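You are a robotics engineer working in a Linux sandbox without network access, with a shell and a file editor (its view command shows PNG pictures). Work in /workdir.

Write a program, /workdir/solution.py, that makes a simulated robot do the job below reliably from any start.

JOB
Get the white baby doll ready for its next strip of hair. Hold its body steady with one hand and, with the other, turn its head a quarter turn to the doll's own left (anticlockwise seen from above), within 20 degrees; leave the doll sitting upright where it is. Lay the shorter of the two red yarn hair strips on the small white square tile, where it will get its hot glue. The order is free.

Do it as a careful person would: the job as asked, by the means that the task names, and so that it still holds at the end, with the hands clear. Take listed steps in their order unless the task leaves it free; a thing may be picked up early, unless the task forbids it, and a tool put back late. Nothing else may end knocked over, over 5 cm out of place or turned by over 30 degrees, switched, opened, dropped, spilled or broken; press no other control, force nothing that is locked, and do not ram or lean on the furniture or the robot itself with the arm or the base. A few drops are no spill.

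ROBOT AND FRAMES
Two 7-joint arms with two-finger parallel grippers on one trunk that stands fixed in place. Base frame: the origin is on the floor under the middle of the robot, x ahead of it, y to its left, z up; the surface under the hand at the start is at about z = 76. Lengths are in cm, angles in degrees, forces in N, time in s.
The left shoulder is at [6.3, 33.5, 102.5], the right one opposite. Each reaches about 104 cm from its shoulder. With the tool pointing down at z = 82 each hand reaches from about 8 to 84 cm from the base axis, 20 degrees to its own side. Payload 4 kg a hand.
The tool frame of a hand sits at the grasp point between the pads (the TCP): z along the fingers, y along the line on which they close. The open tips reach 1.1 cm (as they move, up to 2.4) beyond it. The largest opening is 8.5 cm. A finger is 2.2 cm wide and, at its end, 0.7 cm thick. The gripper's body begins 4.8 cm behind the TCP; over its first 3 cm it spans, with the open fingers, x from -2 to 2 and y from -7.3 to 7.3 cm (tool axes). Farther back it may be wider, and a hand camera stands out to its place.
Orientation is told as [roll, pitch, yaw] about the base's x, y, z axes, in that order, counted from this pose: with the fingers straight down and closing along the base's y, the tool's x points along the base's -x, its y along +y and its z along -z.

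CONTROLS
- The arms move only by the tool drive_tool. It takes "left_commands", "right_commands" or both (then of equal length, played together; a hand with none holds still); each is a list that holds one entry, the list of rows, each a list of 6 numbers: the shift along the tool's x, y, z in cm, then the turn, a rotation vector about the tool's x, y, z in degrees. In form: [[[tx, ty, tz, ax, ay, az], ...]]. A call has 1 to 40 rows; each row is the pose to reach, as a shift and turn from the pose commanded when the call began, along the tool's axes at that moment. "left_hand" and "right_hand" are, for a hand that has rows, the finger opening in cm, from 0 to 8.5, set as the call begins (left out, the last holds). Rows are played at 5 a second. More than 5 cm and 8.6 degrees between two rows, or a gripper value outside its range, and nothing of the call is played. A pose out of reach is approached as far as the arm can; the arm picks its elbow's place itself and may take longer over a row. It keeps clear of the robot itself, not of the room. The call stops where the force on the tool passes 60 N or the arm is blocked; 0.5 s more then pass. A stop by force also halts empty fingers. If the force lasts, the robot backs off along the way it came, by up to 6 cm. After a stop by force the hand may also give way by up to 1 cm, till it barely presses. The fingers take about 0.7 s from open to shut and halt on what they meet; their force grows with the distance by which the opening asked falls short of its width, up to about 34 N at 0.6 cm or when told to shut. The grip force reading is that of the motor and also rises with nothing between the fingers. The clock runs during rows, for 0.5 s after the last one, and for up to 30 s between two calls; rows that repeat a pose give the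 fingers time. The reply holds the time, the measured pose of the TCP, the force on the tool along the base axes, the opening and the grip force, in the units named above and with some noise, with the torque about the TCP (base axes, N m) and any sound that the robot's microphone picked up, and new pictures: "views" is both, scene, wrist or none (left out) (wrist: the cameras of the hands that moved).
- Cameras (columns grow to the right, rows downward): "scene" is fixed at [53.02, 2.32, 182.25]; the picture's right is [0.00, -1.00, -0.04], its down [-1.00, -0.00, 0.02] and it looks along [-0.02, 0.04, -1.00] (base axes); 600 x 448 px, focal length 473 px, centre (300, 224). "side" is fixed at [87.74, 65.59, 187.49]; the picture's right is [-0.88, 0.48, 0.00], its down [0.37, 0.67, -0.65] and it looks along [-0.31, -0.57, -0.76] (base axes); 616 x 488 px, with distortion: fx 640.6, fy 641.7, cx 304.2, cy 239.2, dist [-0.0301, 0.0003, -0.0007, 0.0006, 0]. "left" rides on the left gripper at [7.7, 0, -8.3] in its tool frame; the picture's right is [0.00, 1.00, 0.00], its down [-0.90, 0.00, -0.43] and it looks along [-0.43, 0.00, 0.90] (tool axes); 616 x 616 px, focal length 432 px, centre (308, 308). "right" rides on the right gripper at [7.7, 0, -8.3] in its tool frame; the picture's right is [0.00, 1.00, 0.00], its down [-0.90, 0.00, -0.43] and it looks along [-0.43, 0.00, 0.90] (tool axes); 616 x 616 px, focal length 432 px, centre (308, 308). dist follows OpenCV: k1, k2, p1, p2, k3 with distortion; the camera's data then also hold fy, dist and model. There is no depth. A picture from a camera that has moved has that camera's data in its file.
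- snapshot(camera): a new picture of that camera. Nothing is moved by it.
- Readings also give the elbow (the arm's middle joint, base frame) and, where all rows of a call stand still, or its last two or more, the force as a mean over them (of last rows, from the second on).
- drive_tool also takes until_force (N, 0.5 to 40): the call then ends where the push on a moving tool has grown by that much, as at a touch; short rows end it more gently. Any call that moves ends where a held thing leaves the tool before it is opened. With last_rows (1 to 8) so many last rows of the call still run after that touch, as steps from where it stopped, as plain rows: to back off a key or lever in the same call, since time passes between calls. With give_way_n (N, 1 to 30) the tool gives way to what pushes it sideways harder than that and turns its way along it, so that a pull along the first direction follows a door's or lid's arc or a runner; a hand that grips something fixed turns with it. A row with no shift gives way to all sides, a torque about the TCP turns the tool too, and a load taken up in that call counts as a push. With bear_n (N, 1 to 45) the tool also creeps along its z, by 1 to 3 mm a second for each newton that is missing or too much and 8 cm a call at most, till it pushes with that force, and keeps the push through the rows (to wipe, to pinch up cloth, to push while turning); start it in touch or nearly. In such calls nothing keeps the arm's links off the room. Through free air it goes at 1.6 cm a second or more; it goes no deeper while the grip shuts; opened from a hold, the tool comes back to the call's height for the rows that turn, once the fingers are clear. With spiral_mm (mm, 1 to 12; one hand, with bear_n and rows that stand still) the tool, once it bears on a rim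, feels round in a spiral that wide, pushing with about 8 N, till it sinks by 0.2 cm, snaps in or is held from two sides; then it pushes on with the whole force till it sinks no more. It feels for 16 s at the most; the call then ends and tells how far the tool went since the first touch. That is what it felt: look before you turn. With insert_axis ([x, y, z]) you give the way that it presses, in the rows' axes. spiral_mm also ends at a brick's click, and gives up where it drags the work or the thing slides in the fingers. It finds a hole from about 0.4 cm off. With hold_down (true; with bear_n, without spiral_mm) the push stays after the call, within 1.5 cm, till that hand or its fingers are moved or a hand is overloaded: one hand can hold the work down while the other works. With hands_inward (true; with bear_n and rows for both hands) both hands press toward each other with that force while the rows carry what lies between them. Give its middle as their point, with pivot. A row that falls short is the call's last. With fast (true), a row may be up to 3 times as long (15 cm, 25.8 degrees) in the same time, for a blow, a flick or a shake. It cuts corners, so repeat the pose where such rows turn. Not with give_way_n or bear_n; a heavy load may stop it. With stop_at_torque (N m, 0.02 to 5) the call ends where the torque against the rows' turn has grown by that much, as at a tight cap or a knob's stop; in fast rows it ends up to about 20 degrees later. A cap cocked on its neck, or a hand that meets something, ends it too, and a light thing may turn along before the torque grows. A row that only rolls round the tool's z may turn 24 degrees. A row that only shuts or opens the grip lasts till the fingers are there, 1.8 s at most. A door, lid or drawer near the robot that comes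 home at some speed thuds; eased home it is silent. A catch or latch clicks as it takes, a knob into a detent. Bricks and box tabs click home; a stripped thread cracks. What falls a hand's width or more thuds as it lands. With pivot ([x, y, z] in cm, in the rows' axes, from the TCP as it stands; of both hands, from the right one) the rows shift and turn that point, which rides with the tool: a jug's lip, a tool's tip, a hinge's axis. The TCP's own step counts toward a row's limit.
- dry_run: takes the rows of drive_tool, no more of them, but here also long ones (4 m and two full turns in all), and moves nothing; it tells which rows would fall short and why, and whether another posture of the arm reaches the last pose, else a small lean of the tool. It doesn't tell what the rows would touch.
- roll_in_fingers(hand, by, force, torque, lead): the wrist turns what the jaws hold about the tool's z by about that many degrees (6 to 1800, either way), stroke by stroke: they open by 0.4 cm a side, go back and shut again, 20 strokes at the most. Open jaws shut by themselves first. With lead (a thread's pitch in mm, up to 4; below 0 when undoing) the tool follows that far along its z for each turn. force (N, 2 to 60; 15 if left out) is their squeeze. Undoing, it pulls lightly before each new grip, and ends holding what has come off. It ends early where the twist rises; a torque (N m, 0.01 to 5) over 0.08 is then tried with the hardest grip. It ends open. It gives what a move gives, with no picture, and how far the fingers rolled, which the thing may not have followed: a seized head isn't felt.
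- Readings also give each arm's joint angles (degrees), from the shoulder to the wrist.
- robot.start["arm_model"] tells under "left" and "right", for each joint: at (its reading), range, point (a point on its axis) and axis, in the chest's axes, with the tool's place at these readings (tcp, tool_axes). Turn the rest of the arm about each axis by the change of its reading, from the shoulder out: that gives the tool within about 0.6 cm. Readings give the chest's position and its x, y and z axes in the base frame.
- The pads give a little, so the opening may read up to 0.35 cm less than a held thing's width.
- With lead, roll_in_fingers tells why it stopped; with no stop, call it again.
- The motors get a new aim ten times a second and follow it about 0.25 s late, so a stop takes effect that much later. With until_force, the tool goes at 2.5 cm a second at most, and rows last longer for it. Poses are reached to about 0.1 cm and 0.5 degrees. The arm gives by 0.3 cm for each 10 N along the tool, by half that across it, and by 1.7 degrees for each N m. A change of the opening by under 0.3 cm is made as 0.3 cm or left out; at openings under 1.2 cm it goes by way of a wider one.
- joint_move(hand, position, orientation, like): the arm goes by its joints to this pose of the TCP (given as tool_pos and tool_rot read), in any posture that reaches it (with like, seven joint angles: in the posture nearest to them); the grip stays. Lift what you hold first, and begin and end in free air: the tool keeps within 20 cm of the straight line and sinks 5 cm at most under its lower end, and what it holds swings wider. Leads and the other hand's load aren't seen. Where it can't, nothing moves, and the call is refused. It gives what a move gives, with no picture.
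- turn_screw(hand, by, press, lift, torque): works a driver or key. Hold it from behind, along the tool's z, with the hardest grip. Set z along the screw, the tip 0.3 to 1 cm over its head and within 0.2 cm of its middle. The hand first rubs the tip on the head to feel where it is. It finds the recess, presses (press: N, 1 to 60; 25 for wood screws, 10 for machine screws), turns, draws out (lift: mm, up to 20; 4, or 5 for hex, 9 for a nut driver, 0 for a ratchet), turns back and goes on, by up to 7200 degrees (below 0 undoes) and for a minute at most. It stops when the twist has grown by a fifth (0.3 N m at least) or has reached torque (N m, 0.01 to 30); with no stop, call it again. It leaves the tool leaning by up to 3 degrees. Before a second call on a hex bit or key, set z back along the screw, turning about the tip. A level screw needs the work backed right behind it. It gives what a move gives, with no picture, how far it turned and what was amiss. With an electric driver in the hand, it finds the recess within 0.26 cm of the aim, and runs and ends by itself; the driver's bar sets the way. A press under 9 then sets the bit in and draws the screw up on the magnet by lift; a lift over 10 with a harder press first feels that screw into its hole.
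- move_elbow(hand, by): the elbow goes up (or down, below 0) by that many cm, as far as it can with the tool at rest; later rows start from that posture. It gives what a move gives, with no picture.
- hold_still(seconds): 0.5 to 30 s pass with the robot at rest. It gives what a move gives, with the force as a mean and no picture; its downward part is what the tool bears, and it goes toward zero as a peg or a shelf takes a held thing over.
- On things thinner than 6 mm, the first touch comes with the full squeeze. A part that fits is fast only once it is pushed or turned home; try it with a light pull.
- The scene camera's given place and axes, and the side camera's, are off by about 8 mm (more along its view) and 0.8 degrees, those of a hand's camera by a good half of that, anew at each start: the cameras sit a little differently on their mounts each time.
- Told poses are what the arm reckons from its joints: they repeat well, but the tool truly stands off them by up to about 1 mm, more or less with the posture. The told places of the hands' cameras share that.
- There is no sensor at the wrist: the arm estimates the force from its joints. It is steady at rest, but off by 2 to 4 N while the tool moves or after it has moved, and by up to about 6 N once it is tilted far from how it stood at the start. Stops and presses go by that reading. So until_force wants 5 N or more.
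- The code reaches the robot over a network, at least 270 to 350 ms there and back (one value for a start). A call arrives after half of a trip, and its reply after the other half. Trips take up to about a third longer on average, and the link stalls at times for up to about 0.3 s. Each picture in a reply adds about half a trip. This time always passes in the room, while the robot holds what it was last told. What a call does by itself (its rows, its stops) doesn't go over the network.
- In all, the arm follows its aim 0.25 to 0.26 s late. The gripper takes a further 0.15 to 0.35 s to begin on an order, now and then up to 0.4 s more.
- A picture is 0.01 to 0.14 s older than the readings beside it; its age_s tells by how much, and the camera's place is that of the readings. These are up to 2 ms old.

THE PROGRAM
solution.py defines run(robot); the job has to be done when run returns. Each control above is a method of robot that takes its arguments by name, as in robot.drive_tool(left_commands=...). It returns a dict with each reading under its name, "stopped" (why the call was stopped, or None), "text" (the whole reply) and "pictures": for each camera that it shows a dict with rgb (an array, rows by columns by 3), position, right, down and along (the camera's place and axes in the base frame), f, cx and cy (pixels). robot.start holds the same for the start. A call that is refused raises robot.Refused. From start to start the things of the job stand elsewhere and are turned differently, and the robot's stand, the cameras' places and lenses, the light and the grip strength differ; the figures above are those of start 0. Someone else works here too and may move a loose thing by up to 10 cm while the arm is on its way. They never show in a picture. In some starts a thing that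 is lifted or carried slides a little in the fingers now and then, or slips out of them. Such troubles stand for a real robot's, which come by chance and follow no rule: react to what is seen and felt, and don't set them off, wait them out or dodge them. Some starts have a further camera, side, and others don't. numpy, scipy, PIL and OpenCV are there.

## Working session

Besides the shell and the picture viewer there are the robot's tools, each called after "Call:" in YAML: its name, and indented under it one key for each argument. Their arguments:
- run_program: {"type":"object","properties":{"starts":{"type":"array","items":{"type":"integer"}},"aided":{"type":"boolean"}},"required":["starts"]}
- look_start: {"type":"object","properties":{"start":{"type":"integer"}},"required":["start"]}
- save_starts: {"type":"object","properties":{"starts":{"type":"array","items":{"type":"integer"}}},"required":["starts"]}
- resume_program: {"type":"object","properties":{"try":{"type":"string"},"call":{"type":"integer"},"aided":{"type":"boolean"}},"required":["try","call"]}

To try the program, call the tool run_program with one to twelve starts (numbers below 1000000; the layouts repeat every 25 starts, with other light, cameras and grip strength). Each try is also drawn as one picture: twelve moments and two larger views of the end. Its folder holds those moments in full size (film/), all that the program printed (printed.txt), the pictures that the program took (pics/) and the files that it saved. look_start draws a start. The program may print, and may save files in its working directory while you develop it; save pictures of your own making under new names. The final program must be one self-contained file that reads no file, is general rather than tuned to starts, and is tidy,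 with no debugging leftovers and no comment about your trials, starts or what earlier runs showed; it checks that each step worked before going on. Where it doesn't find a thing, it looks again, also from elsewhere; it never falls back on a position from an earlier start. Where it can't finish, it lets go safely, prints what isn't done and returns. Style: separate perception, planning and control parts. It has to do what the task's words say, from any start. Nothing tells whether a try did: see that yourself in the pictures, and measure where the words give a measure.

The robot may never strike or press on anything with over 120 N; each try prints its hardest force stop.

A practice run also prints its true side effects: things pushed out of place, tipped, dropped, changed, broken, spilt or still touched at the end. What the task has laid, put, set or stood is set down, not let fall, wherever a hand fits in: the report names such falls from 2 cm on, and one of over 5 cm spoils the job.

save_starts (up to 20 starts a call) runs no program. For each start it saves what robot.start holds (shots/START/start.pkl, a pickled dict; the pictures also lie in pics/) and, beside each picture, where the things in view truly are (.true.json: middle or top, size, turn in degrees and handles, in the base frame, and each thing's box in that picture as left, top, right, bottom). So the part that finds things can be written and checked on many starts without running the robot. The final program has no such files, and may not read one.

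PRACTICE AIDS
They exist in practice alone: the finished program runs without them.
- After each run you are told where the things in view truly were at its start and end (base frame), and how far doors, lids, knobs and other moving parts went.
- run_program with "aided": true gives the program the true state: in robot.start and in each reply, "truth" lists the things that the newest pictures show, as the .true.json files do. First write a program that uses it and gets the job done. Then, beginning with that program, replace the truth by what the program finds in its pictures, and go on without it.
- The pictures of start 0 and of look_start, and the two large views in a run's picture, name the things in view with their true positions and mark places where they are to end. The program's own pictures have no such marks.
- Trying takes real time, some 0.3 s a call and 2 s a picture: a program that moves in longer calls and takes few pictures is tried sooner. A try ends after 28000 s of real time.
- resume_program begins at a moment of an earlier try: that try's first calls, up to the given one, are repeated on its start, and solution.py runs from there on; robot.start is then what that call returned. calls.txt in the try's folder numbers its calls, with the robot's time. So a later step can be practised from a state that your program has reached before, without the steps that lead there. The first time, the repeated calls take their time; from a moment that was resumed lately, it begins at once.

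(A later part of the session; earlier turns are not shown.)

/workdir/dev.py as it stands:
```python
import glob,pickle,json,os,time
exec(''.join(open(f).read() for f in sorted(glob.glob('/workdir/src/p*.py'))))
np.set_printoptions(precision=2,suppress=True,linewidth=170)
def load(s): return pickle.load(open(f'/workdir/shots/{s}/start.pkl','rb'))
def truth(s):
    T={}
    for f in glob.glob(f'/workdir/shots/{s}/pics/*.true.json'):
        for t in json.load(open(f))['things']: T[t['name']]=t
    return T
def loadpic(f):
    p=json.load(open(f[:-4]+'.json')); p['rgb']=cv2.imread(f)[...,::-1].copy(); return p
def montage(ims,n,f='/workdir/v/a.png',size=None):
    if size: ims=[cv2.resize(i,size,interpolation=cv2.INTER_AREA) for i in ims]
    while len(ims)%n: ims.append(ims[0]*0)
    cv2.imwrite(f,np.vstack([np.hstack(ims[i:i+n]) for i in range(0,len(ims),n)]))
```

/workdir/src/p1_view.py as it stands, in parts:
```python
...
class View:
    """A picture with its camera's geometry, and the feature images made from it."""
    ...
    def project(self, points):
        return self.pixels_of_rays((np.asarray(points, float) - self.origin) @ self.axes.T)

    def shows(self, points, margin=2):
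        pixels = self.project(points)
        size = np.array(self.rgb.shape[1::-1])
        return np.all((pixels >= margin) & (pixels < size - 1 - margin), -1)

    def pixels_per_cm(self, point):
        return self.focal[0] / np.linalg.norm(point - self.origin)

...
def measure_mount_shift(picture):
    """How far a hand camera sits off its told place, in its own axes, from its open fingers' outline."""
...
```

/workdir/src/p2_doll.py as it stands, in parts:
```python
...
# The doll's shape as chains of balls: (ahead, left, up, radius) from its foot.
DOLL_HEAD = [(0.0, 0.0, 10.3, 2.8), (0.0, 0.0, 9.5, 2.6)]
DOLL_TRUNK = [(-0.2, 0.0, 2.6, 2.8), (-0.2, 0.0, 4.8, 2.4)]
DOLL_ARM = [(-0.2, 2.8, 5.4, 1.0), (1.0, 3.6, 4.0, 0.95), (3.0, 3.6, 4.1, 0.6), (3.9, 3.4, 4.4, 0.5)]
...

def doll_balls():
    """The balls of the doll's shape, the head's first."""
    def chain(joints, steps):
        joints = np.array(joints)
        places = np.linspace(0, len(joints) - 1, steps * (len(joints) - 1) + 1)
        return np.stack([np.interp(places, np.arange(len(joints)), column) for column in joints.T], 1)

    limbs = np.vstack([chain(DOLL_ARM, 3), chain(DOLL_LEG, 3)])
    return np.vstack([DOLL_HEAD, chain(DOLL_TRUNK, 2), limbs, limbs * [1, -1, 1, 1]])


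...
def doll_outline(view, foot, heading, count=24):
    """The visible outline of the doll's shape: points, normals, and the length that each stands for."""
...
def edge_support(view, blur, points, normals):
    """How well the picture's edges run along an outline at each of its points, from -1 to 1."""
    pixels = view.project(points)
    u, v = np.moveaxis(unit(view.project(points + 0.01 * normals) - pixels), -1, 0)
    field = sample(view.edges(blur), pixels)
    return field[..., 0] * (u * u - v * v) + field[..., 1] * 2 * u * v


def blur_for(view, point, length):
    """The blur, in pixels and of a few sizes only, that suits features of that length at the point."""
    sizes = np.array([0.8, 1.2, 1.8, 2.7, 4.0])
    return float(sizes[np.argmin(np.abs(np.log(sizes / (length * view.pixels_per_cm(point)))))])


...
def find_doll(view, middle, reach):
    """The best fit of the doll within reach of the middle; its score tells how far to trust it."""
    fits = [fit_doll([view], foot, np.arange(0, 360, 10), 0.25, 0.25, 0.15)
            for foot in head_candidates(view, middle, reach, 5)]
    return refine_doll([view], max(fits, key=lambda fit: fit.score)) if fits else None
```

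```bash
cd /workdir; cat solution.py; cat kin0.py; cat >> dev.py <<'E'
DS=[4,31,39,1,7,14,9,13]
def dataset(s):
    L=pickle.load(open(f'/workdir/runs/008_start{s}/log.pkl','rb'))
    st=L[-1][2]
    ms={h:measure_mount_shift(st['pictures'][h])[0] for h in HANDS}
    return st,ms,[(n,h,View(p,ms[h]),t) for n,h,p,t in L[:-1]]
E
cat > t3.py <<'E'
from dev import *
for s in (4,31):
    st,ms,L=dataset(s)
    montage([v.rgb[...,::-1] for n,h,v,t in L],4,f'v/d{s}.png',(400,400))
    print(s,ms); 
for t in L[0][3]: print(t)
E
python3 t3.py
```

```text
import numpy as np, cv2, pickle
from scipy.spatial.transform import Rotation as Rot
R0=np.diag([-1.,1.,-1.])
def rpy(r): return Rot.from_euler('xyz',r,degrees=True).as_matrix()@R0
def to_rpy(R): return Rot.from_matrix(R@R0.T).as_euler('xyz',degrees=True)
def Rz(a): return Rot.from_euler('z',a,degrees=True).as_matrix()
def Ry(a): return Rot.from_euler('y',a,degrees=True).as_matrix()
def aim(heading,lean,roll=0):
    "fingers lean from straight down toward heading; roll about tool z"
    return Rz(heading)@Ry(-lean)@R0@Rz(roll)
class Bot:
    def __init__(s,robot): s.r=robot; s.last=dict(robot.start); s.n=0
    def pose(s,h): return np.array(s.last[h+'_tool_pos'],float),rpy(s.last[h+'_tool_rot'])
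    def upd(s,r):
        s.last.update(r); return r
    def rows(s,h,wps,step=4.,turn=8.):
        p0,Q0=s.pose(h); p,Q=p0,Q0; out=[]
        for p1,Q1 in wps:
            p1=np.array(p1,float); rv=Rot.from_matrix(Q.T@Q1).as_rotvec()
            n=max(1,int(np.ceil(max(np.linalg.norm(p1-p)/step,np.degrees(np.linalg.norm(rv))/turn))))
            for i in range(1,n+1):
                pi=p+(p1-p)*i/n; Qi=Q@Rot.from_rotvec(rv*i/n).as_matrix()
                out.append([*map(float,Q0.T@(pi-p0)),*map(float,Rot.from_matrix(Q0.T@Qi).as_rotvec(degrees=True))])
            p,Q=p1,Q1
        return out
    def go(s,h,p,Q=None,step=4.,turn=8.,grip=None,hold=0,**k):
        if Q is None: Q=s.pose(h)[1]
        rows=s.rows(h,[(p,Q)],step,turn); rows+= [rows[-1]]*hold
        assert len(rows)<=40,len(rows)
        if grip is not None: k[h+'_hand']=grip
        r=s.upd(s.r.drive_tool(**{h+'_commands':[rows]},**k))
        pe,Qe=s.pose(h)
        print(h,'->',np.round(p,1),'err %.2f %.1f'%(np.linalg.norm(pe-p),np.degrees(Rot.from_matrix(Qe.T@Q).magnitude())),'q',r[h+'_joint angles'],'F',r[h+'_wrist_force'],'gap',r[h+'_finger_gap'],r[h+'_grasp_force'],'t',r['clock'],r['stopped'])
        return r
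    def snap(s,cam,name=None):
        r=s.r.snapshot(camera=cam); s.n+=1
        p=r['pictures'][cam]
        pickle.dump(p,open(f'snap_{s.n:02d}_{name or cam}.pkl','wb'))
        return p
def tr(b):
    T={t['name']:t for t in b.last['truth']}
    s=T.get('yarn hair strip')
    if s: print('   TRUTH',s['centre'],s['top_z'],s['own_corners'],s['lies_open'])
def rel(b,h,rows,**k):
    r=b.upd(b.r.drive_tool(**{h+'_commands':[rows]},**k))
    print('rel',r[h+'_tool_pos'],'F',r[h+'_wrist_force'],'gap',r[h+'_finger_gap'],r[h+'_grasp_force'],'t',r['clock'],r['stopped'])
    return r
def snap(b,c):
    r=b.r.snapshot(camera=c); b.last['truth']=r['truth']; b.n+=1
    pickle.dump(r['pictures'][c],open(f'snap_{b.n:02d}_{c}.pkl','wb'))
def u(a): return np.array([np.cos(np.radians(a)),np.sin(np.radians(a)),0])
def run(robot):
    b=Bot(robot)
    T={t['name']:t for t in robot.start['truth']}
    x,y,_=T['doll head']['centre']; S=np.array(T['yarn hair strip']['centre']); L=np.array(T['drip tile']['centre'])
    log=[]
    def shot(h,name):
        r=robot.snapshot(camera=h); log.append((name,h,r['pictures'][h],r['truth']))
    b.go('right',[x-8,y-22,105],aim(0,0,110))
    b.go('right',[x-4,y-8,103],aim(0,0,180)); shot('right','doll')
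    b.go('right',[x,y,100],aim(0,0,225)); shot('right','doll')
    b.go('right',[x,y,96],aim(0,0,135)); shot('right','doll')
    b.go('right',[x,y-15,96],aim(90,30,180)); shot('right','doll')
    b.go('right',[x-8,y-30,105],aim(0,0,180))
    b.go('left',[x-10,y+12,103],aim(0,0,-90))
    b.go('left',[x-2,y,98],aim(0,25,180)); shot('left','doll')
    b.go('left',[x-12,y,93],aim(0,45,180)); shot('left','doll')
    b.go('left',[x-11,y,86],aim(0,63,180)); shot('left','doll')
    b.go('left',[x-10,y+5,98],aim(0,40,180))
    b.go('left',[x+5,y+10,102],aim(0,52,180)); shot('left','far')
    b.go('left',[S[0]-3,S[1],90],aim(0,25,180)); shot('left','strip')
    b.go('left',[S[0]-1,S[1]+2,82],aim(0,25,180)); shot('left','strip')
    b.go('left',[x+5,y+18,96],aim(0,25,180))
    b.go('left',[L[0],L[1],89],aim(-45,20,180)); shot('left','tile')
    log.append(('start',None,{k:v for k,v in robot.start.items()},None))
    pickle.dump(log,open('log.pkl','wb'))
from lib0 import *
class Arm:
    def __init__(s,start,h):
        m=start['arm_model'][h]; C=np.array(start['chest axes']).T; c=np.array(start['chest position'])
        s.at=np.array(m['at']); s.lim=np.array(m['range']); s.pt=np.array(m['point'])@C.T+c
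        s.ax=np.array(m['axis'])@C.T; s.ax/=np.linalg.norm(s.ax,axis=1)[:,None]
        s.p=C@np.array(m['tcp'])+c; s.R=C@np.array(m['tool_axes']).T
    def fk(s,q):
        R=np.eye(3); t=np.zeros(3); P=[];A=[]
        Rs=Rot.from_rotvec(s.ax*np.radians(q-s.at)[:,None]).as_matrix()
        for i in range(7):
            P.append(R@s.pt[i]+t); A.append(R@s.ax[i])
            t=t+R@(s.pt[i]-Rs[i]@s.pt[i]); R=R@Rs[i]
        return R@s.p+t,R@s.R,np.array(P),np.array(A)
    def ik(s,p,R,q,it=80):
        q=np.array(q,float)
        for _ in range(it):
            pp,RR,P,A=s.fk(q)
            e=np.r_[p-pp,30*Rot.from_matrix(R@RR.T).as_rotvec()]
            if np.linalg.norm(e)<0.02: break
            J=np.vstack([np.cross(A,pp-P).T,30*A.T])
            dq=np.degrees(J.T@np.linalg.solve(J@J.T+4*np.eye(6),e))
            dq*=min(1,15/np.abs(dq).max())
            q=np.clip(q+dq,s.lim[:,0]+2,s.lim[:,1]-2)
        return q,np.linalg.norm(e)
4 {'left': array([-0.22,  0.2 ,  0.36]), 'right': array([-0.02,  0.44,  0.32])}
31 {'left': array([-0.31, -0.29,  0.08]), 'right': array([-0.4 ,  0.27,  0.  ])}
{'name': 'baby doll', 'centre': [53.8, -5.0, 79.5], 'size': [6.2, 5.7, 7.1], 'yaw': -90.0, 'tilt': 0, 'foot_top_z': [76.0, 83.1]}
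{'name': 'doll head', 'centre': [54.0, -5.0, 86.0], 'handles': [[54.0, -5.0, 86.0]], 'moves': 'turns', 'axis': [0.0, 0.0, 1.0], 'pivot': [54.0, -5.0, 76.0], 'now': -0.0, 'shut_open': [0.0, 90.0]}
{'name': 'yarn hair strip', 'centre': [75.3, 8.6, 76.1], 'corners': [[79.0, 11.7, 76.1], [74.2, 14.2, 76.1], [71.4, 6.8, 76.1], [75.2, 3.3, 76.1]], 'top_z': 76.1, 'own_corners': [[74.2, 14.2, 76.1], [72.0, 5.7, 76.1], [78.5, 6.0, 76.1], [79.0, 11.7, 76.1]], 'lies_open': 1.0}
{'name': 'drip tile', 'centre': [40.0, 13.0, 76.3], 'size': [7.5, 7.5, 0.6], 'yaw': -90.0, 'tilt': 0, 'foot_top_z': [76.0, 76.6]}
{'name': 'doll right arm', 'centre': [55.6, -8.5, 80.5], 'handles': [[57.2, -8.7, 80.1]], 'moves': 'turns', 'axis': [0.0, -1.0, 0.0], 'pivot': [53.8, -7.7, 81.4], 'now': -0.0, 'shut_open': [0.0, 60.0]}
{'name': 'doll left arm', 'centre': [55.6, -1.5, 80.5], 'handles': [[57.2, -1.3, 80.1]], 'moves': 'turns', 'axis': [0.0, -1.0, 0.0], 'pivot': [53.8, -2.4, 81.4], 'now': -0.0, 'shut_open': [0.0, 60.0]}
{'name': 'doll right leg', 'centre': [56.9, -7.6, 77.1], 'handles': [[59.2, -7.7, 77.0]], 'moves': 'turns', 'axis': [0.0, 1.0, 0.0], 'pivot': [54.6, -6.8, 77.3], 'now': -0.0, 'shut_open': [0.0, 80.0]}
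{'name': 'doll left leg', 'centre': [56.9, -2.5, 77.1], 'handles': [[59.2, -2.3, 77.0]], 'moves': 'turns', 'axis': [0.0, 1.0, 0.0], 'pivot': [54.6, -3.2, 77.3], 'now': -0.0, 'shut_open': [0.0, 80.0]}
{'name': 'moss bag', 'centre': [62.9, -26.0, 77.0], 'corners': [[68.2, -30.5, 76.1], [68.3, -21.6, 76.7], [57.6, -21.9, 76.9], [58.0, -30.4, 76.9]], 'top_z': 78.4}
{'name': 'display base', 'centre': [55.0, -38.5, 76.6], 'size': [10.2, 10.2, 1.2], 'yaw': -90.0, 'tilt': 0, 'foot_top_z': [76.0, 77.2]}
{'name': 'silicone finger cap', 'centre': [54.8, 15.7, 76.7], 'size': [3.7, 2.1, 1.8], 'yaw': 161.0, 'tilt': 10, 'foot_top_z': [75.5, 77.9]}
{'name': 'silicone finger cap', 'centre': [60.0, 17.3, 76.7], 'size': [3.7, 2.1, 1.8], 'yaw': -137.0, 'tilt': 10, 'foot_top_z': [75.5, 77.9]}
{'name': 'glue trimming', 'centre': [80.6, 0.1, 76.1], 'corners': [[84.5, 0.3, 76.1], [84.6, 0.6, 76.1], [76.4, -0.1, 76.1], [76.3, -0.5, 76.1]], 'top_z': 76.1, 'own_corners': [[76.4, -0.1, 76.1], [76.3, -0.5, 76.1], [84.5, 0.3, 76.1], [83.5, 0.9, 76.1]], 'lies_open': 1.0}
```

View /workdir/v/d31.png

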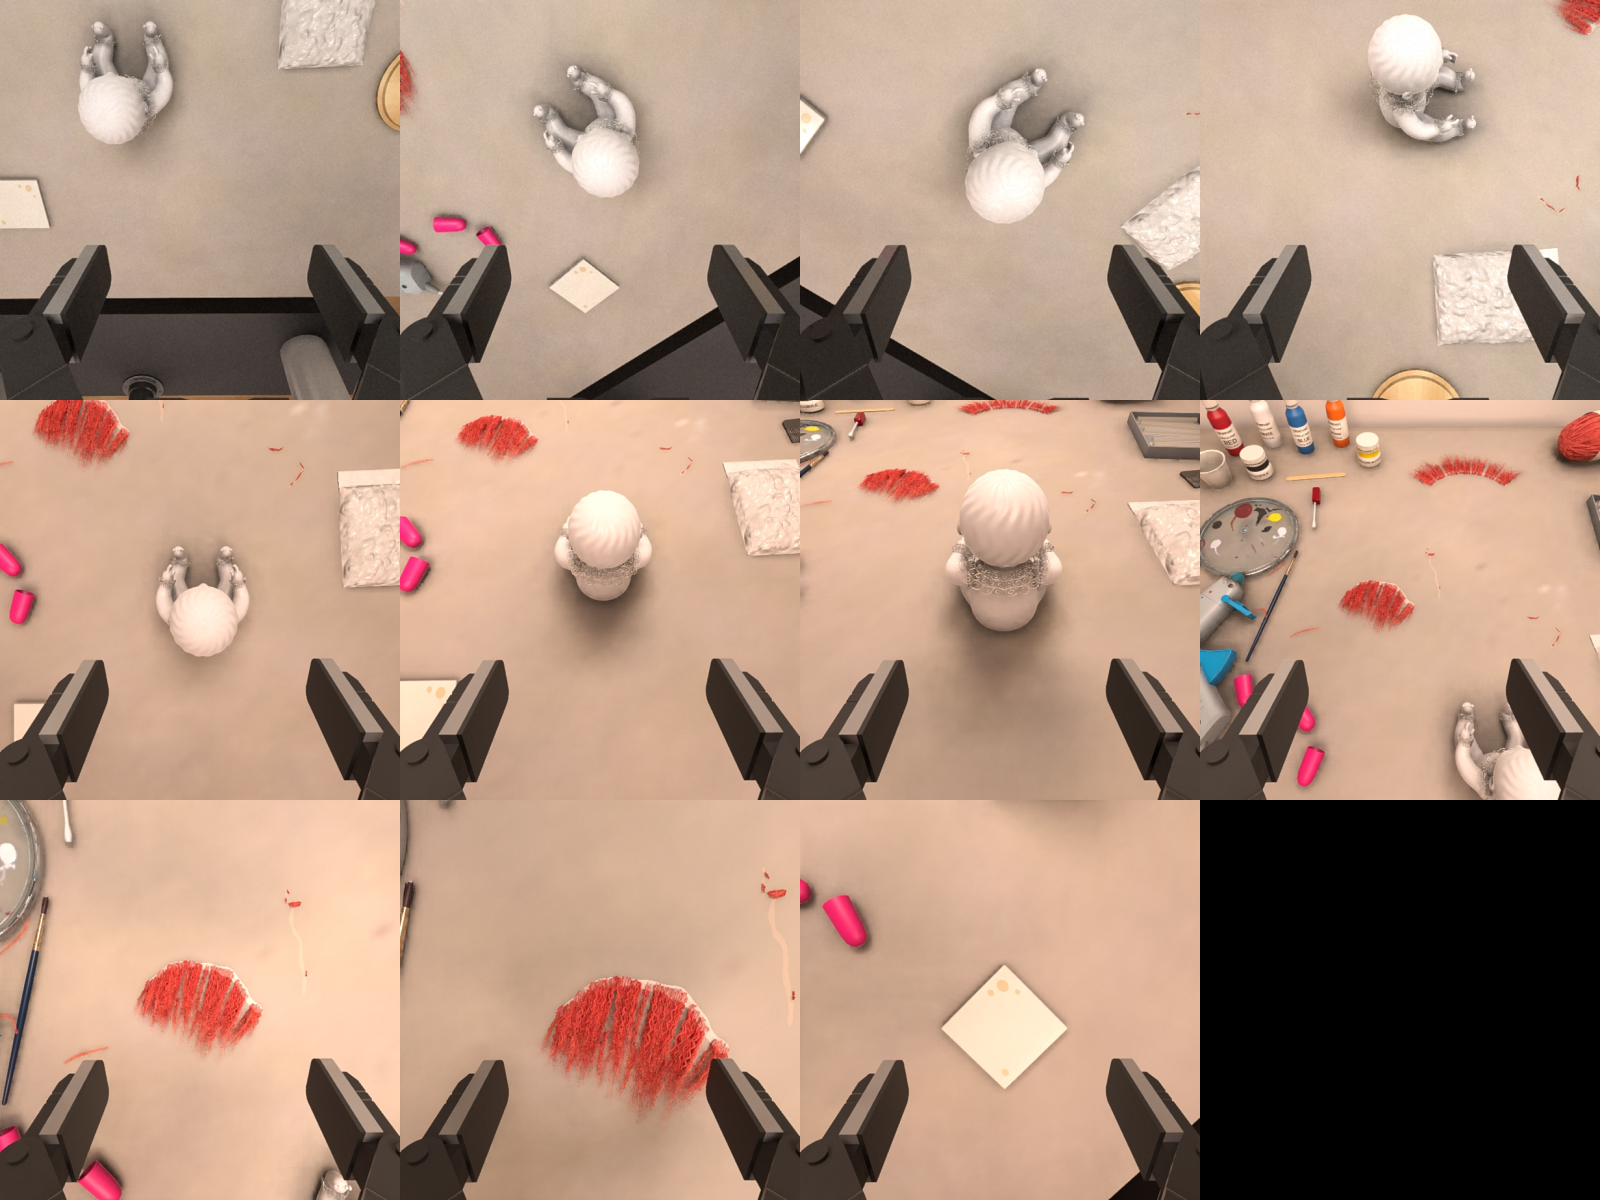

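View /workdir/v/d4.png

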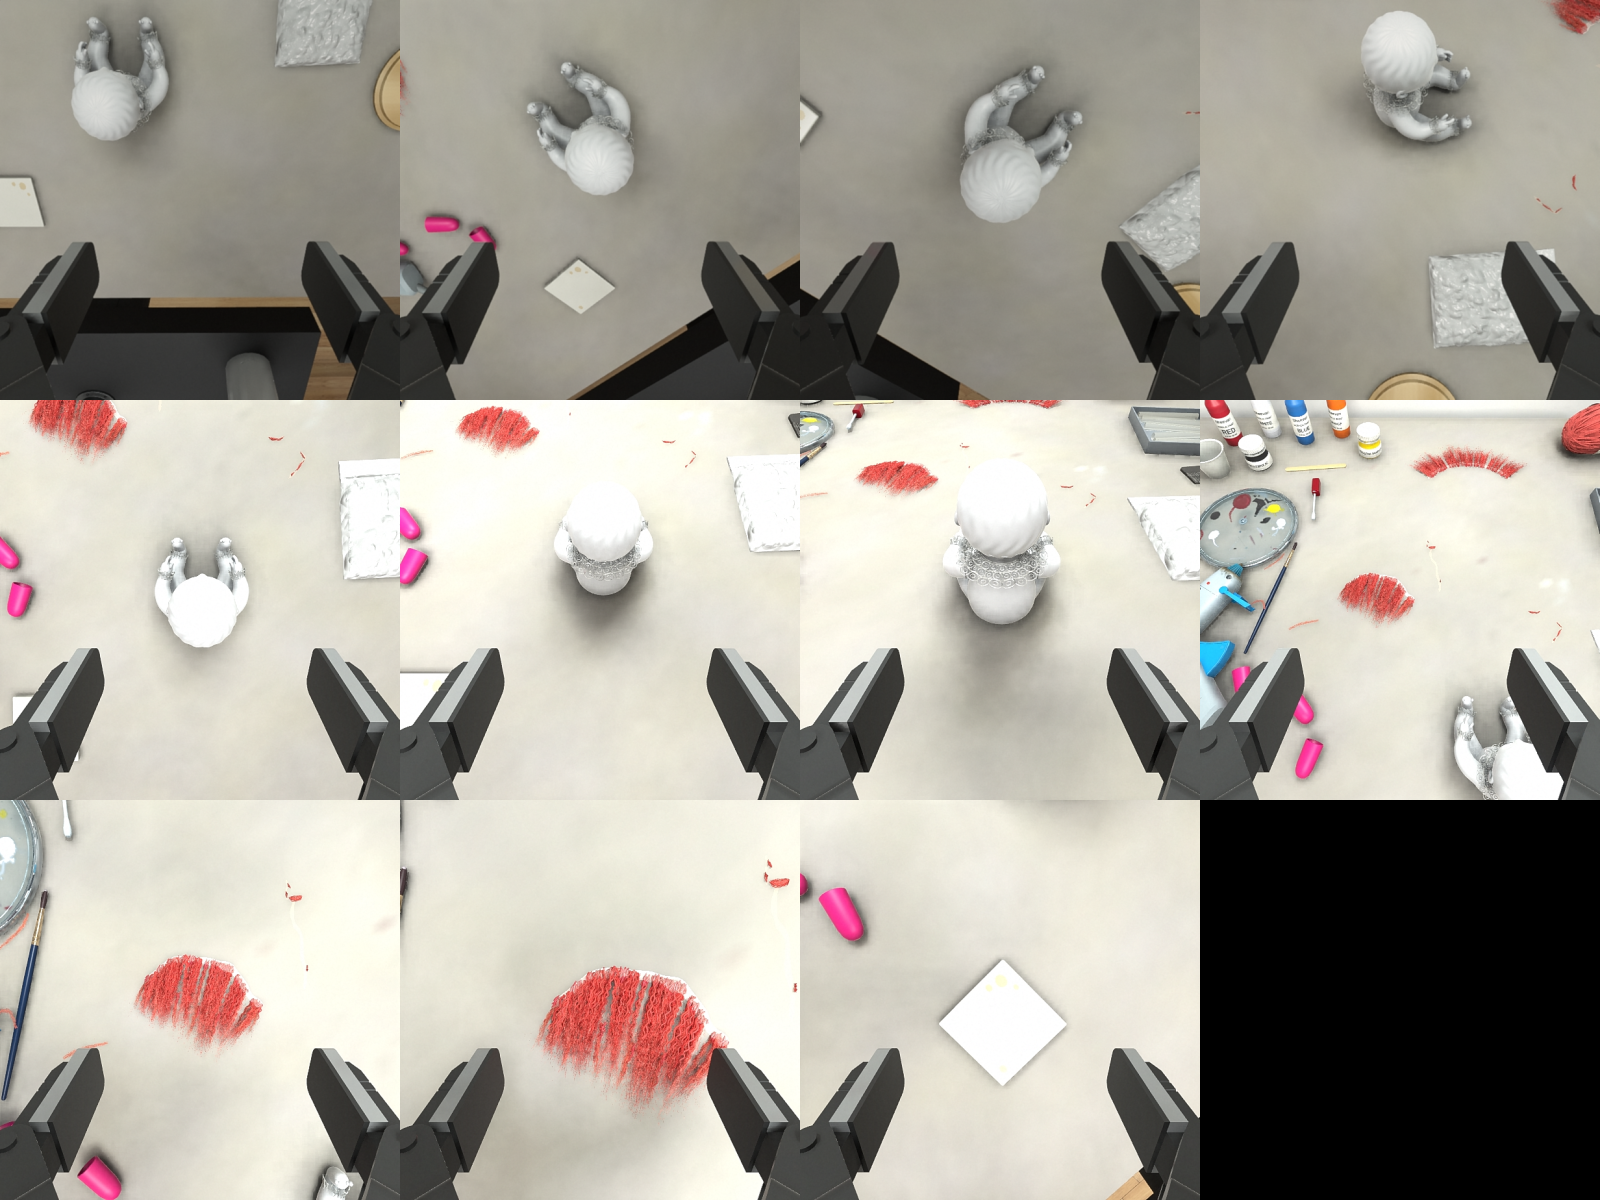

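```bash
cd /workdir; cat > fitmodel.py <<'E'
import dev
from dev import *
import sys
V=[]
for s in [31,1,7,14,9]:
    st,ms,L=dataset(s)
    for n,h,v,t in L:
        if n=='doll':
            c={k['name']:k for k in t}['doll head']['centre']; V.append((v,np.array([c[0],c[1],76.])))
P=dict(DOLL_HEAD=[(0.0, 0.0, 10.2, 2.7), (0.2, 0.0, 9.3, 2.5)],
DOLL_TRUNK = [(0.1, 0.0, 2.4, 2.7), (0.0, 0.0, 4.8, 2.3)],
DOLL_ARM = [(-0.2, 2.8, 5.4, 1.0), (1.2, 3.7, 4.2, 0.95), (3.2, 3.7, 4.1, 0.65), (4.4, 3.4, 4.4, 0.55)],
DOLL_LEG = [(0.6, 1.8, 1.3, 1.3), (3.2, 2.8, 1.2, 1.1), (5.5, 2.8, 0.9, 0.7), (6.4, 2.8, 2.0, 0.6)])
P={k:np.array(v) for k,v in P.items()}
def setm():
    for k in P: setattr(dev,k,[tuple(r) for r in P[k]])
    dev.DOLL_BALLS=dev.doll_balls()
def obj(sh):
    setm(); tot=0
    for v,f in V:
        p,n,l=doll_outline(v,f,0,32)
        tot+=(edge_support(v,blur_for(v,f+6*UP,sh),p,n)-0.25)@l
    return tot/len(V)
for sh,step in ((0.2,0.2),(0.15,0.15),(0.12,0.1),(0.09,0.1),(0.09,0.05)):
  best=obj(sh)
  for it in range(2):
    for k in P:
        for i in range(len(P[k])):
            for j in range(4):
                if j==1 and k in('DOLL_HEAD','DOLL_TRUNK'): continue
                for sg in (1,-1):
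                    ok=False
                    while True:
                        P[k][i,j]+=sg*step; o=obj(sh)
                        if o>best+0.05 and P[k][i,3]>0.35: best=o; ok=True
                        else: P[k][i,j]-=sg*step; break
                    if ok: break
    print(sh,step,best,flush=True)
for k in P: print(k,'=',[tuple(float(round(x,2)) for x in r) for r in P[k]])
E
time python3 fitmodel.py
```

```text
0.2 0.2 109.47525737933353
0.2 0.2 120.65139801463349
0.15 0.15 118.1182707160184
0.15 0.15 119.52733546025925
0.12 0.1 104.68981254119369
0.12 0.1 105.94154425963377
0.09 0.1 87.61679323019968
0.09 0.1 87.61679323019968
0.09 0.05 92.12755419203467
0.09 0.05 93.8580356862767
DOLL_HEAD = [(-0.05, 0.0, 10.1, 2.75), (0.35, 0.0, 9.2, 2.5)]
DOLL_TRUNK = [(-0.25, 0.0, 2.35, 2.65), (-0.2, 0.0, 4.5, 2.75)]
DOLL_ARM = [(0.5, 3.25, 5.5, 1.0), (1.5, 3.8, 4.4, 0.95), (3.05, 4.05, 3.65, 0.65), (4.9, 3.4, 4.0, 0.5)]
DOLL_LEG = [(0.2, 1.7, 1.1, 1.25), (3.6, 3.55, 2.1, 1.5), (6.0, 2.9, 0.25, 1.2), (6.95, 2.55, 2.75, 0.6)]
real	1m19.461s
user	1m19.228s
sys	0m0.452s
```

```bash
cd /workdir; cat > t4.py <<'E'
import dev
from dev import *
M={'fit':dict(DOLL_HEAD = [(-0.05, 0.0, 10.1, 2.75), (0.35, 0.0, 9.2, 2.5)],
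DOLL_TRUNK = [(-0.25, 0.0, 2.35, 2.65), (-0.2, 0.0, 4.5, 2.75)],
DOLL_ARM = [(0.5, 3.25, 5.5, 1.0), (1.5, 3.8, 4.4, 0.95), (3.05, 4.05, 3.65, 0.65), (4.9, 3.4, 4.0, 0.5)],
DOLL_LEG = [(0.2, 1.7, 1.1, 1.25), (3.6, 3.55, 2.1, 1.5), (6.0, 2.9, 0.25, 1.2), (6.95, 2.55, 2.75, 0.6)]),
'hand':dict(DOLL_HEAD=[(0.0, 0.0, 10.1, 2.75), (0.3, 0.0, 9.2, 2.5)],
DOLL_TRUNK = [(-0.2, 0.0, 2.35, 2.65), (-0.2, 0.0, 4.6, 2.5)],
DOLL_ARM = [(-0.1, 2.9, 5.4, 1.05), (1.4, 3.8, 4.3, 0.95), (3.2, 3.9, 3.9, 0.7), (4.9, 3.4, 4.2, 0.55)],
DOLL_LEG = [(0.6, 1.8, 1.3, 1.3), (3.4, 3.0, 1.2, 1.1), (6.0, 2.8, 0.9, 0.75), (6.9, 2.6, 2.4, 0.6)])}
def setm(m):
    for k,v in M[m].items(): setattr(dev,k,v)
    dev.DOLL_BALLS=dev.doll_balls()
def draw(v,foot,hd,k=None):
    pts,n,l=doll_outline(v,foot,hd,32); c=v.project(foot+[2,0,5]); r=v.pixels_per_cm(foot+[0,0,5])*8.5
    k=200/r
    M=np.array([[k,0,200-k*c[0]],[0,k,200-k*c[1]]]); im=cv2.warpAffine(v.rgb[...,::-1],M,(400,400),flags=cv2.INTER_CUBIC)
    for q in (v.project(pts)-c)*k+200: cv2.circle(im,tuple(np.round(q).astype(int)),1,(0,0,255),-1)
    return im
if __name__=='__main__':
  st,ms,L=dataset(31); ims=[]
  for m in M:
    setm(m)
    for i in (0,2,3,6):
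        n,h,v,t=L[i]; c={k['name']:k for k in t}['doll head']['centre']; ims.append(draw(v,np.array([c[0],c[1],76.]),0))
  montage(ims,4)
E
python3 t4.py
```

```text
(no output)
```

View /workdir/v/a.png

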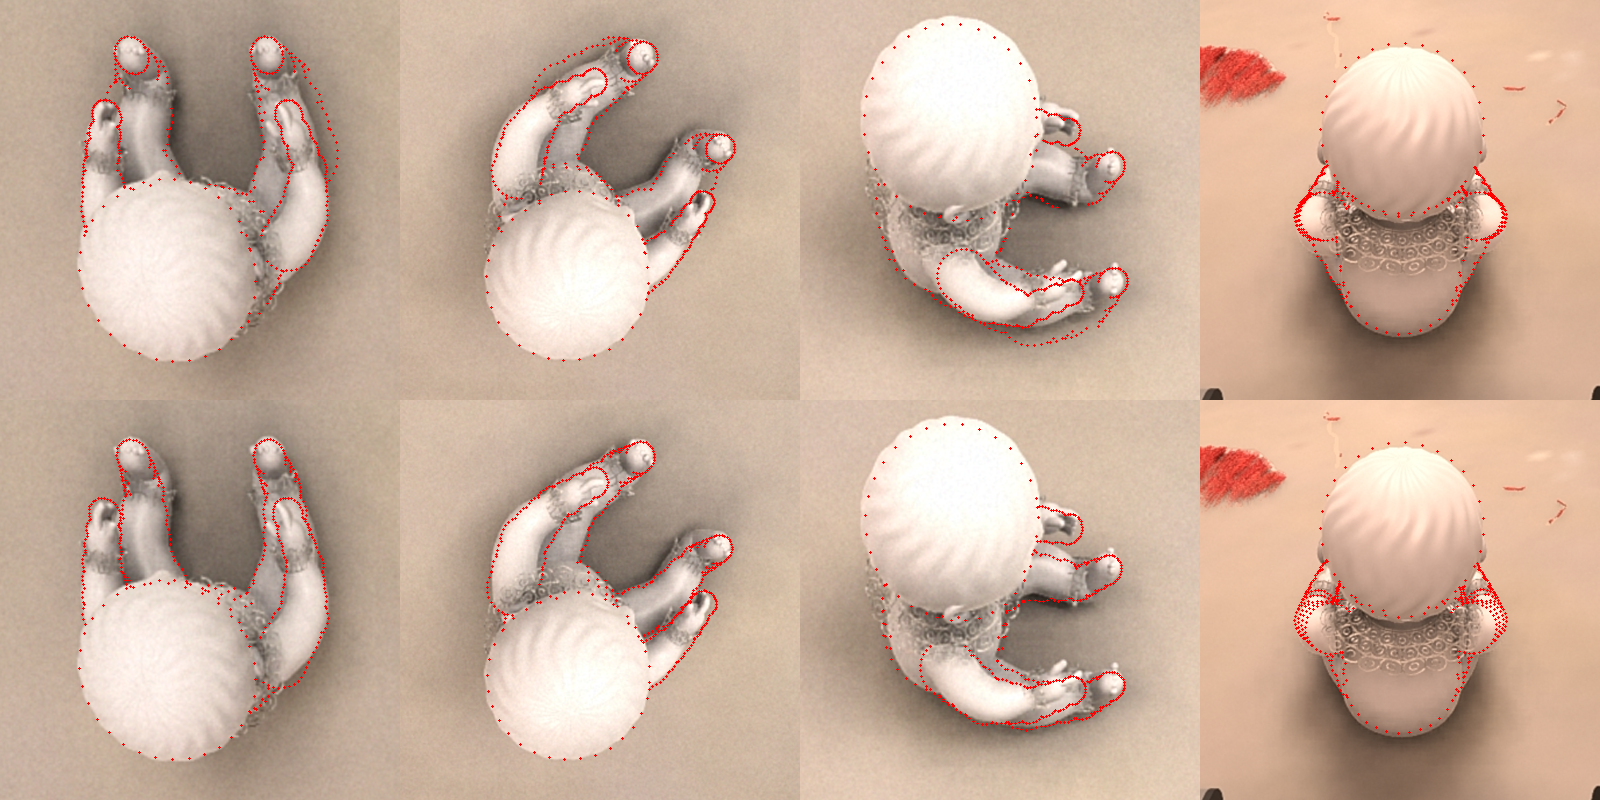

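```bash
cd /workdir; python3 - <<'E'
import re
s=open('src/p2_doll.py').read()
a=s.index('DOLL_HEAD ='); b=s.index('\n\n\ndef doll_balls')
s=s[:a]+'''DOLL_HEAD = [(0.0, 0.0, 10.1, 2.8), (0.3, 0.0, 9.2, 2.5)]
DOLL_TRUNK = [(-0.25, 0.0, 2.35, 2.7), (-0.2, 0.0, 4.6, 2.5)]
DOLL_ARM = [(-0.1, 2.9, 5.4, 1.05), (1.4, 3.8, 4.3, 0.95), (3.2, 3.9, 3.9, 0.7), (4.9, 3.4, 4.2, 0.55)]
DOLL_LEG = [(0.6, 1.8, 1.3, 1.3), (3.4, 3.0, 1.2, 1.1), (6.0, 2.8, 0.9, 0.75), (6.9, 2.6, 2.4, 0.6)]'''+s[b:]
open('src/p2_doll.py','w').write(s)
E
cat > t5.py <<'E'
from dev import *
for s in DS:
    st,ms,L=dataset(s); out=[]
    t0=time.time()
    for n,h,v,t in L[:7]:
        c={k['name']:k for k in t}['doll head']['centre']
        d=find_doll(v,np.array(c)+[3,2,0],14)
        out.append('%5.2f %5.2f %4d %.2f'%(d.foot[0]-c[0],d.foot[1]-c[1],d.heading,d.score) if d else 'None')
    print(s,' | '.join(out),round(time.time()-t0,1))
E
python3 t5.py
```

```text
4  0.25  0.05    0 0.48 |  0.25 -0.15    2 0.51 |  0.05  0.00    0 0.53 |  0.10 -0.10    1 0.45 | -0.10  0.05   -1 0.52 | -5.00  0.30   -6 0.47 | -0.05  0.00    0 0.36 3.9
31  0.10 -0.05    0 0.41 |  0.00  0.00    0 0.44 |  0.05  0.15    0 0.47 |  0.15  0.15    1 0.40 | -0.15  0.00    1 0.50 | -0.10  0.05   -1 0.55 | -0.25  0.00    0 0.37 4.1
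39 -0.25 -0.15    2 0.46 | -0.25  0.05    0 0.51 | -0.20 -0.05    0 0.48 | -0.10 -0.15    2 0.42 |  0.00  0.00    1 0.49 |  0.00  0.05    0 0.54 | -0.10  0.00    1 0.41 4.4
1  0.05 -0.10    0 0.45 |  0.10 -0.15    1 0.47 |  0.15  0.05   -1 0.45 |  0.05  0.00    0 0.39 |  0.00  0.10    0 0.43 |  0.05  0.00    3 0.42 |  0.05  0.00    0 0.33 4.0
7  0.00  0.10    0 0.51 |  0.15  0.05    1 0.48 | -0.05 -0.10    1 0.45 |  0.05 -0.35    3 0.45 |  0.10  0.05   -1 0.47 |  0.25  0.10    2 0.51 |  0.05  0.30   -5 0.37 3.9
14 -0.05 -0.10   -2 0.46 | -0.15  0.00    0 0.49 | -0.10 -0.15    0 0.47 |  0.05 -0.15    0 0.43 |  0.00  0.00   -1 0.47 |  0.00  0.10    0 0.46 |  0.00  0.05    0 0.37 3.9
9 -0.15 -0.10    0 0.45 | -0.10 -0.05    2 0.48 | -0.05  0.00    0 0.51 | -0.05 -0.20    2 0.42 | -0.10  0.10    0 0.50 | -0.10  0.15   -2 0.56 | -0.05  0.15   -2 0.42 4.0
13  0.15 -0.05    1 0.48 |  0.15  0.05    1 0.51 |  0.05  0.00    1 0.50 |  0.15 -0.15    1 0.47 |  0.00 -0.20   -1 0.45 |  0.05  0.00   -3 0.47 |  0.05  0.00   -3 0.35 3.9
```

```bash
cd /workdir; cat > t6.py <<'E'
from dev import *
for s in range(40):
    d=load(s); T=truth(s); c=np.array(T['doll head']['centre']); out=[]
    t0=time.time()
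    for cam,p in d['pictures'].items():
        v=View(p,measure_mount_shift(p)[0] if cam in HANDS else None)
        r=find_doll(v,np.array([58,0]),42)
        out.append(cam[:2]+('*' if v.shows(c) else ' ')+('%5.1f %5.1f %4d %.2f'%(r.foot[0]-c[0],r.foot[1]-c[1],r.heading,r.score) if r else ' '*21))
    print('%2d'%s,' | '.join(out),round(time.time()-t0,1))
E
python3 t6.py
```

```text
 0 sc* -0.1   0.7    1 0.46 | ri*  0.6   0.1   -4 0.48 | le* -4.3   3.8  -10 0.21 | si*  1.0  -0.2   -2 0.42 3.6
 1 sc* -0.2  -0.4    2 0.44 | ri* -0.4   0.3   -3 0.44 | le* 20.9  29.4   47 0.19 | si* -0.7  -1.1  -11 0.38 3.5
 2 sc*  0.8  -0.3    0 0.44 | ri*  0.2  -0.0   -1 0.50 | le* -0.4   0.1    2 0.56 | si*  0.3   0.6   -1 0.43 3.4
 3 sc* -0.6  -0.1    0 0.49 | ri* -0.6  -0.0    3 0.43 | le  -5.7  34.2   64 0.18 | si*  0.5   0.8    1 0.42 3.3
 4 sc* -1.1   1.2   -2 0.49 | ri* -0.2  -0.1   -6 0.48 | le* -1.9   6.1  -84 0.28 | si*  0.5   1.0    2 0.42 3.4
 5 sc* -0.5   0.1    1 0.46 | ri* -0.0  -0.1    0 0.54 | le* -0.7  -0.1    2 0.51 | si*  0.3  -0.3   -2 0.44 3.3
 6 sc*  0.1  -0.6    1 0.49 | ri*  0.3  -0.1   -3 0.61 | le* -0.4   0.1  -15 0.47 | si*  0.6   1.0    1 0.39 3.5
 7 sc*  1.1   0.5    1 0.47 | ri* -0.0  -0.3   -6 0.47 | le* -0.8   0.4    1 0.47 | si* -1.3  -1.0    2 0.45 3.3
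 8 sc* -0.8  -0.0    0 0.46 | ri* -0.4   0.0   -2 0.54 | le*  0.3   0.0   -3 0.53 | si* -0.5   1.3   -1 0.38 3.4
 9 sc*  2.5  -0.7   -1 0.45 | ri* -0.0   0.0    1 0.52 | le -15.8  20.5  -47 0.24 | si* -1.5  -0.7    0 0.40 3.2
10 sc*  0.5  -0.5    0 0.50 | ri* -0.3   0.2    2 0.44 | le* -0.8  -0.2   -3 0.33 | si* -0.5  -0.1    2 0.47 3.3
11 sc*  0.3  -0.5   -1 0.44 | ri*  0.1  -0.2   -1 0.48 | le*  0.0  -0.6   -1 0.43 | si* -1.4  -0.5    3 0.42 3.4
12 sc*  1.5   0.1    1 0.52 | ri* -0.1   0.1   -1 0.54 | le*  0.2   0.3    1 0.61 | si* -1.6  -0.6    0 0.40 3.4
13 sc*  2.0   0.5    2 0.46 | ri* -0.0   0.0   -7 0.55 | le* 19.8  36.5   47 0.20 | si*  0.6   0.4    0 0.46 3.2
14 sc* -1.1  -1.0    2 0.42 | ri*  0.1  -0.1  -30 0.48 | le  23.9  29.5  118 0.17 | si* -1.0  -0.4    2 0.44 3.3
15 sc* -1.4   0.8   -3 0.46 | ri*  0.1  -0.2    1 0.48 | le* 21.7  28.3   53 0.24 | si* -0.0   0.5    0 0.38 3.3
16 sc* -1.8   0.9    0 0.44 | ri* -0.4  -0.3   -3 0.55 | le* 22.5  30.6   20 0.29 | si* -0.1  -0.5    0 0.47 3.1
17 sc*  1.0  -0.4   -1 0.48 | ri*  0.5   0.4   -2 0.59 | le*  0.0   0.2   -1 0.48 | si* -0.9  -0.6    1 0.37 3.3
18 sc*  0.4   2.1    3 0.44 | ri* -0.3   0.0   -3 0.64 | le*  0.2  -0.0    1 0.44 | si*  0.8   0.3    2 0.40 3.2
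19 sc* -0.4  -1.2    2 0.46 | ri*  0.2   0.1    0 0.53 | le* -0.3   0.1    2 0.51 | si*  0.1  -0.2    1 0.41 3.2
20 sc* -0.0   0.9   -1 0.50 | ri* -0.2   0.2   -2 0.52 | le*  7.9  32.1   55 0.33 | si*  0.3  -0.9    0 0.41 3.2
21 sc* -0.9   0.1   -1 0.57 | ri*  0.2   0.2   -1 0.53 | le*  0.2   0.2    2 0.52 | si*  0.3  -1.1    2 0.41 3.3
22 sc* -0.1  -1.4    1 0.47 | ri* -0.4  -0.2   -5 0.51 | le* -0.3   0.2   -3 0.41 | si*  0.0   0.3    3 0.41 3.2
23 sc* -0.9   0.7    2 0.51 | ri*  0.3  -0.0    0 0.55 | le* 18.6  35.9   40 0.27 | si*  0.8   0.1    1 0.44 3.4
24 sc* -1.2   0.7    1 0.41 | ri* -0.6  -0.1   -3 0.53 | le* -0.4   0.1   -2 0.51 | si* -0.7  -1.2    1 0.41 3.3
25 sc* -0.8  -1.4    0 0.53 | ri* -0.1   0.5   -2 0.44 | le*  8.0  31.8   56 0.32 | si*  0.0  -1.0   -1 0.43 3.3
26 sc* -0.8   0.2    2 0.53 | ri*  0.1   0.5    2 0.53 | le* -0.1  -0.2   -1 0.49 | si*  0.5   0.1    1 0.43 3.3
27 sc* -1.1   1.2   -2 0.43 | ri* -0.1  -0.1   -3 0.50 | le* -0.2   0.1    2 0.36 | si*  0.0  -0.0    0 0.45 3.2
28 sc*  0.6  -0.6    1 0.52 | ri* -0.2  -0.1   -1 0.45 | le* -0.0   0.1   -3 0.46 | si* -0.6  -0.4    1 0.48 3.3
29 sc*  0.3   0.0    1 0.47 | ri*  0.1  -0.1   -3 0.51 | le*  0.1   0.2    0 0.41 | si* -0.7  -0.9   -2 0.39 3.5
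30 sc* -1.4   0.9    2 0.52 | ri*  0.5   0.1    0 0.58 | le*  0.1   0.0    0 0.61 | si*  0.3  -0.2    0 0.35 3.2
31 sc*  0.0  -0.4   -1 0.55 | ri* -0.4   0.1   -2 0.52 | le*  0.1  -0.1    1 0.61 | si* -0.4   0.4    2 0.36 3.4
32 sc*  0.7   2.4    2 0.52 | ri* -0.2   0.2   -3 0.49 | le* 21.9  29.8   46 0.22 | si*  0.1  -1.2    1 0.42 3.3
33 sc* -0.9  -0.6   -2 0.50 | ri* -0.0  -0.2   -1 0.56 | le* 21.2  30.4  129 0.24 | si* -1.0  -0.3   -2 0.37 3.2
34 sc*  0.1  -0.6   -3 0.53 | ri* -0.2  -0.1   -2 0.53 | le* 20.6  29.8   41 0.21 | si*  0.7  -0.7   -3 0.43 3.3
35 sc*  2.0   0.1    0 0.46 | ri* -0.2   0.0   -2 0.56 | le -15.6  20.0  -49 0.24 | si* -0.3   0.0    3 0.37 3.3
36 sc*  1.0  -0.3    0 0.47 | ri* -0.1  -0.1   -3 0.59 | le  -1.3   6.5  -87 0.20 | si*  0.4   0.3    1 0.42 3.2
37 sc*  0.1  -1.1    0 0.48 | ri* -0.4  -0.3   -3 0.59 | le*-15.0  19.6  -99 0.21 | si* -0.1  -1.9    1 0.35 3.2
38 sc* -1.8   0.9    0 0.45 | ri*  0.3  -0.2   -1 0.61 | le* -0.1  -0.2   -2 0.53 | si*  0.8  -0.5    0 0.42 3.0
39 sc*  0.0   1.3   -2 0.51 | ri* -0.2   0.0   -2 0.60 | le* -0.0  -0.1    1 0.50 | si*  0.6  -0.0    0 0.42 2.9
```

```bash
cd /workdir; cat runs/005_start0/calls.txt | cut -c1-170; ls runs/005_start0/pics/*.png; python3 - <<'E'
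from dev import *
fs=sorted(glob.glob('runs/005_start0/pics/*_right.png')+glob.glob('runs/005_start0/pics/*_left.png'))[2:]
ims=[]
for f in fs:
    im=cv2.imread(f); cv2.putText(im,f[-14:-4],(10,40),0,1.3,(0,0,255),3); ims.append(im)
montage(ims[:12],4,size=(400,400))
E
```

```text
1 3.5 s drive_tool
2 7.3 s drive_tool
3 10.6 s drive_tool
4 13.8 s drive_tool
5 19.1 s drive_tool
6 20.5 s drive_tool
7 22.6 s drive_tool
8 22.9 s snapshot
9 24.7 s drive_tool
10 27.0 s drive_tool
11 27.3 s snapshot
12 29.6 s drive_tool
13 29.9 s snapshot
14 32.7 s drive_tool
15 33.0 s snapshot
16 33.5 s snapshot
17 34.0 s snapshot
18 36.5 s drive_tool
19 36.8 s snapshot
20 39.1 s drive_tool
21 41.3 s drive_tool
22 43.5 s drive_tool
23 45.7 s drive_tool
24 48.0 s drive_tool
25 50.3 s drive_tool
26 50.8 s snapshot
27 51.3 s snapshot
28 53.9 s drive_tool
29 55.7 s drive_tool
30 56.0 s snapshot
31 56.5 s snapshot
32 58.9 s drive_tool
33 60.9 s drive_tool
34 61.3 s snapshot
runs/005_start0/pics/000_left.png
runs/005_start0/pics/000_right.png
runs/005_start0/pics/000_scene.png
runs/005_start0/pics/000_side.png
runs/005_start0/pics/011_left.png
runs/005_start0/pics/015_left.png
runs/005_start0/pics/017_right.png
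runs/005_start0/pics/020_right.png
runs/005_start0/pics/021_left.png
runs/005_start0/pics/022_side.png
runs/005_start0/pics/025_left.png
runs/005_start0/pics/026_right.png
runs/005_start0/pics/027_right.png
runs/005_start0/pics/028_right.png
runs/005_start0/pics/030_right.png
runs/005_start0/pics/031_right.png
runs/005_start0/pics/032_right.png
runs/005_start0/pics/034_left.png
runs/005_start0/pics/035_side.png
runs/005_start0/pics/039_right.png
runs/005_start0/pics/040_left.png
runs/005_start0/pics/044_left.png
```

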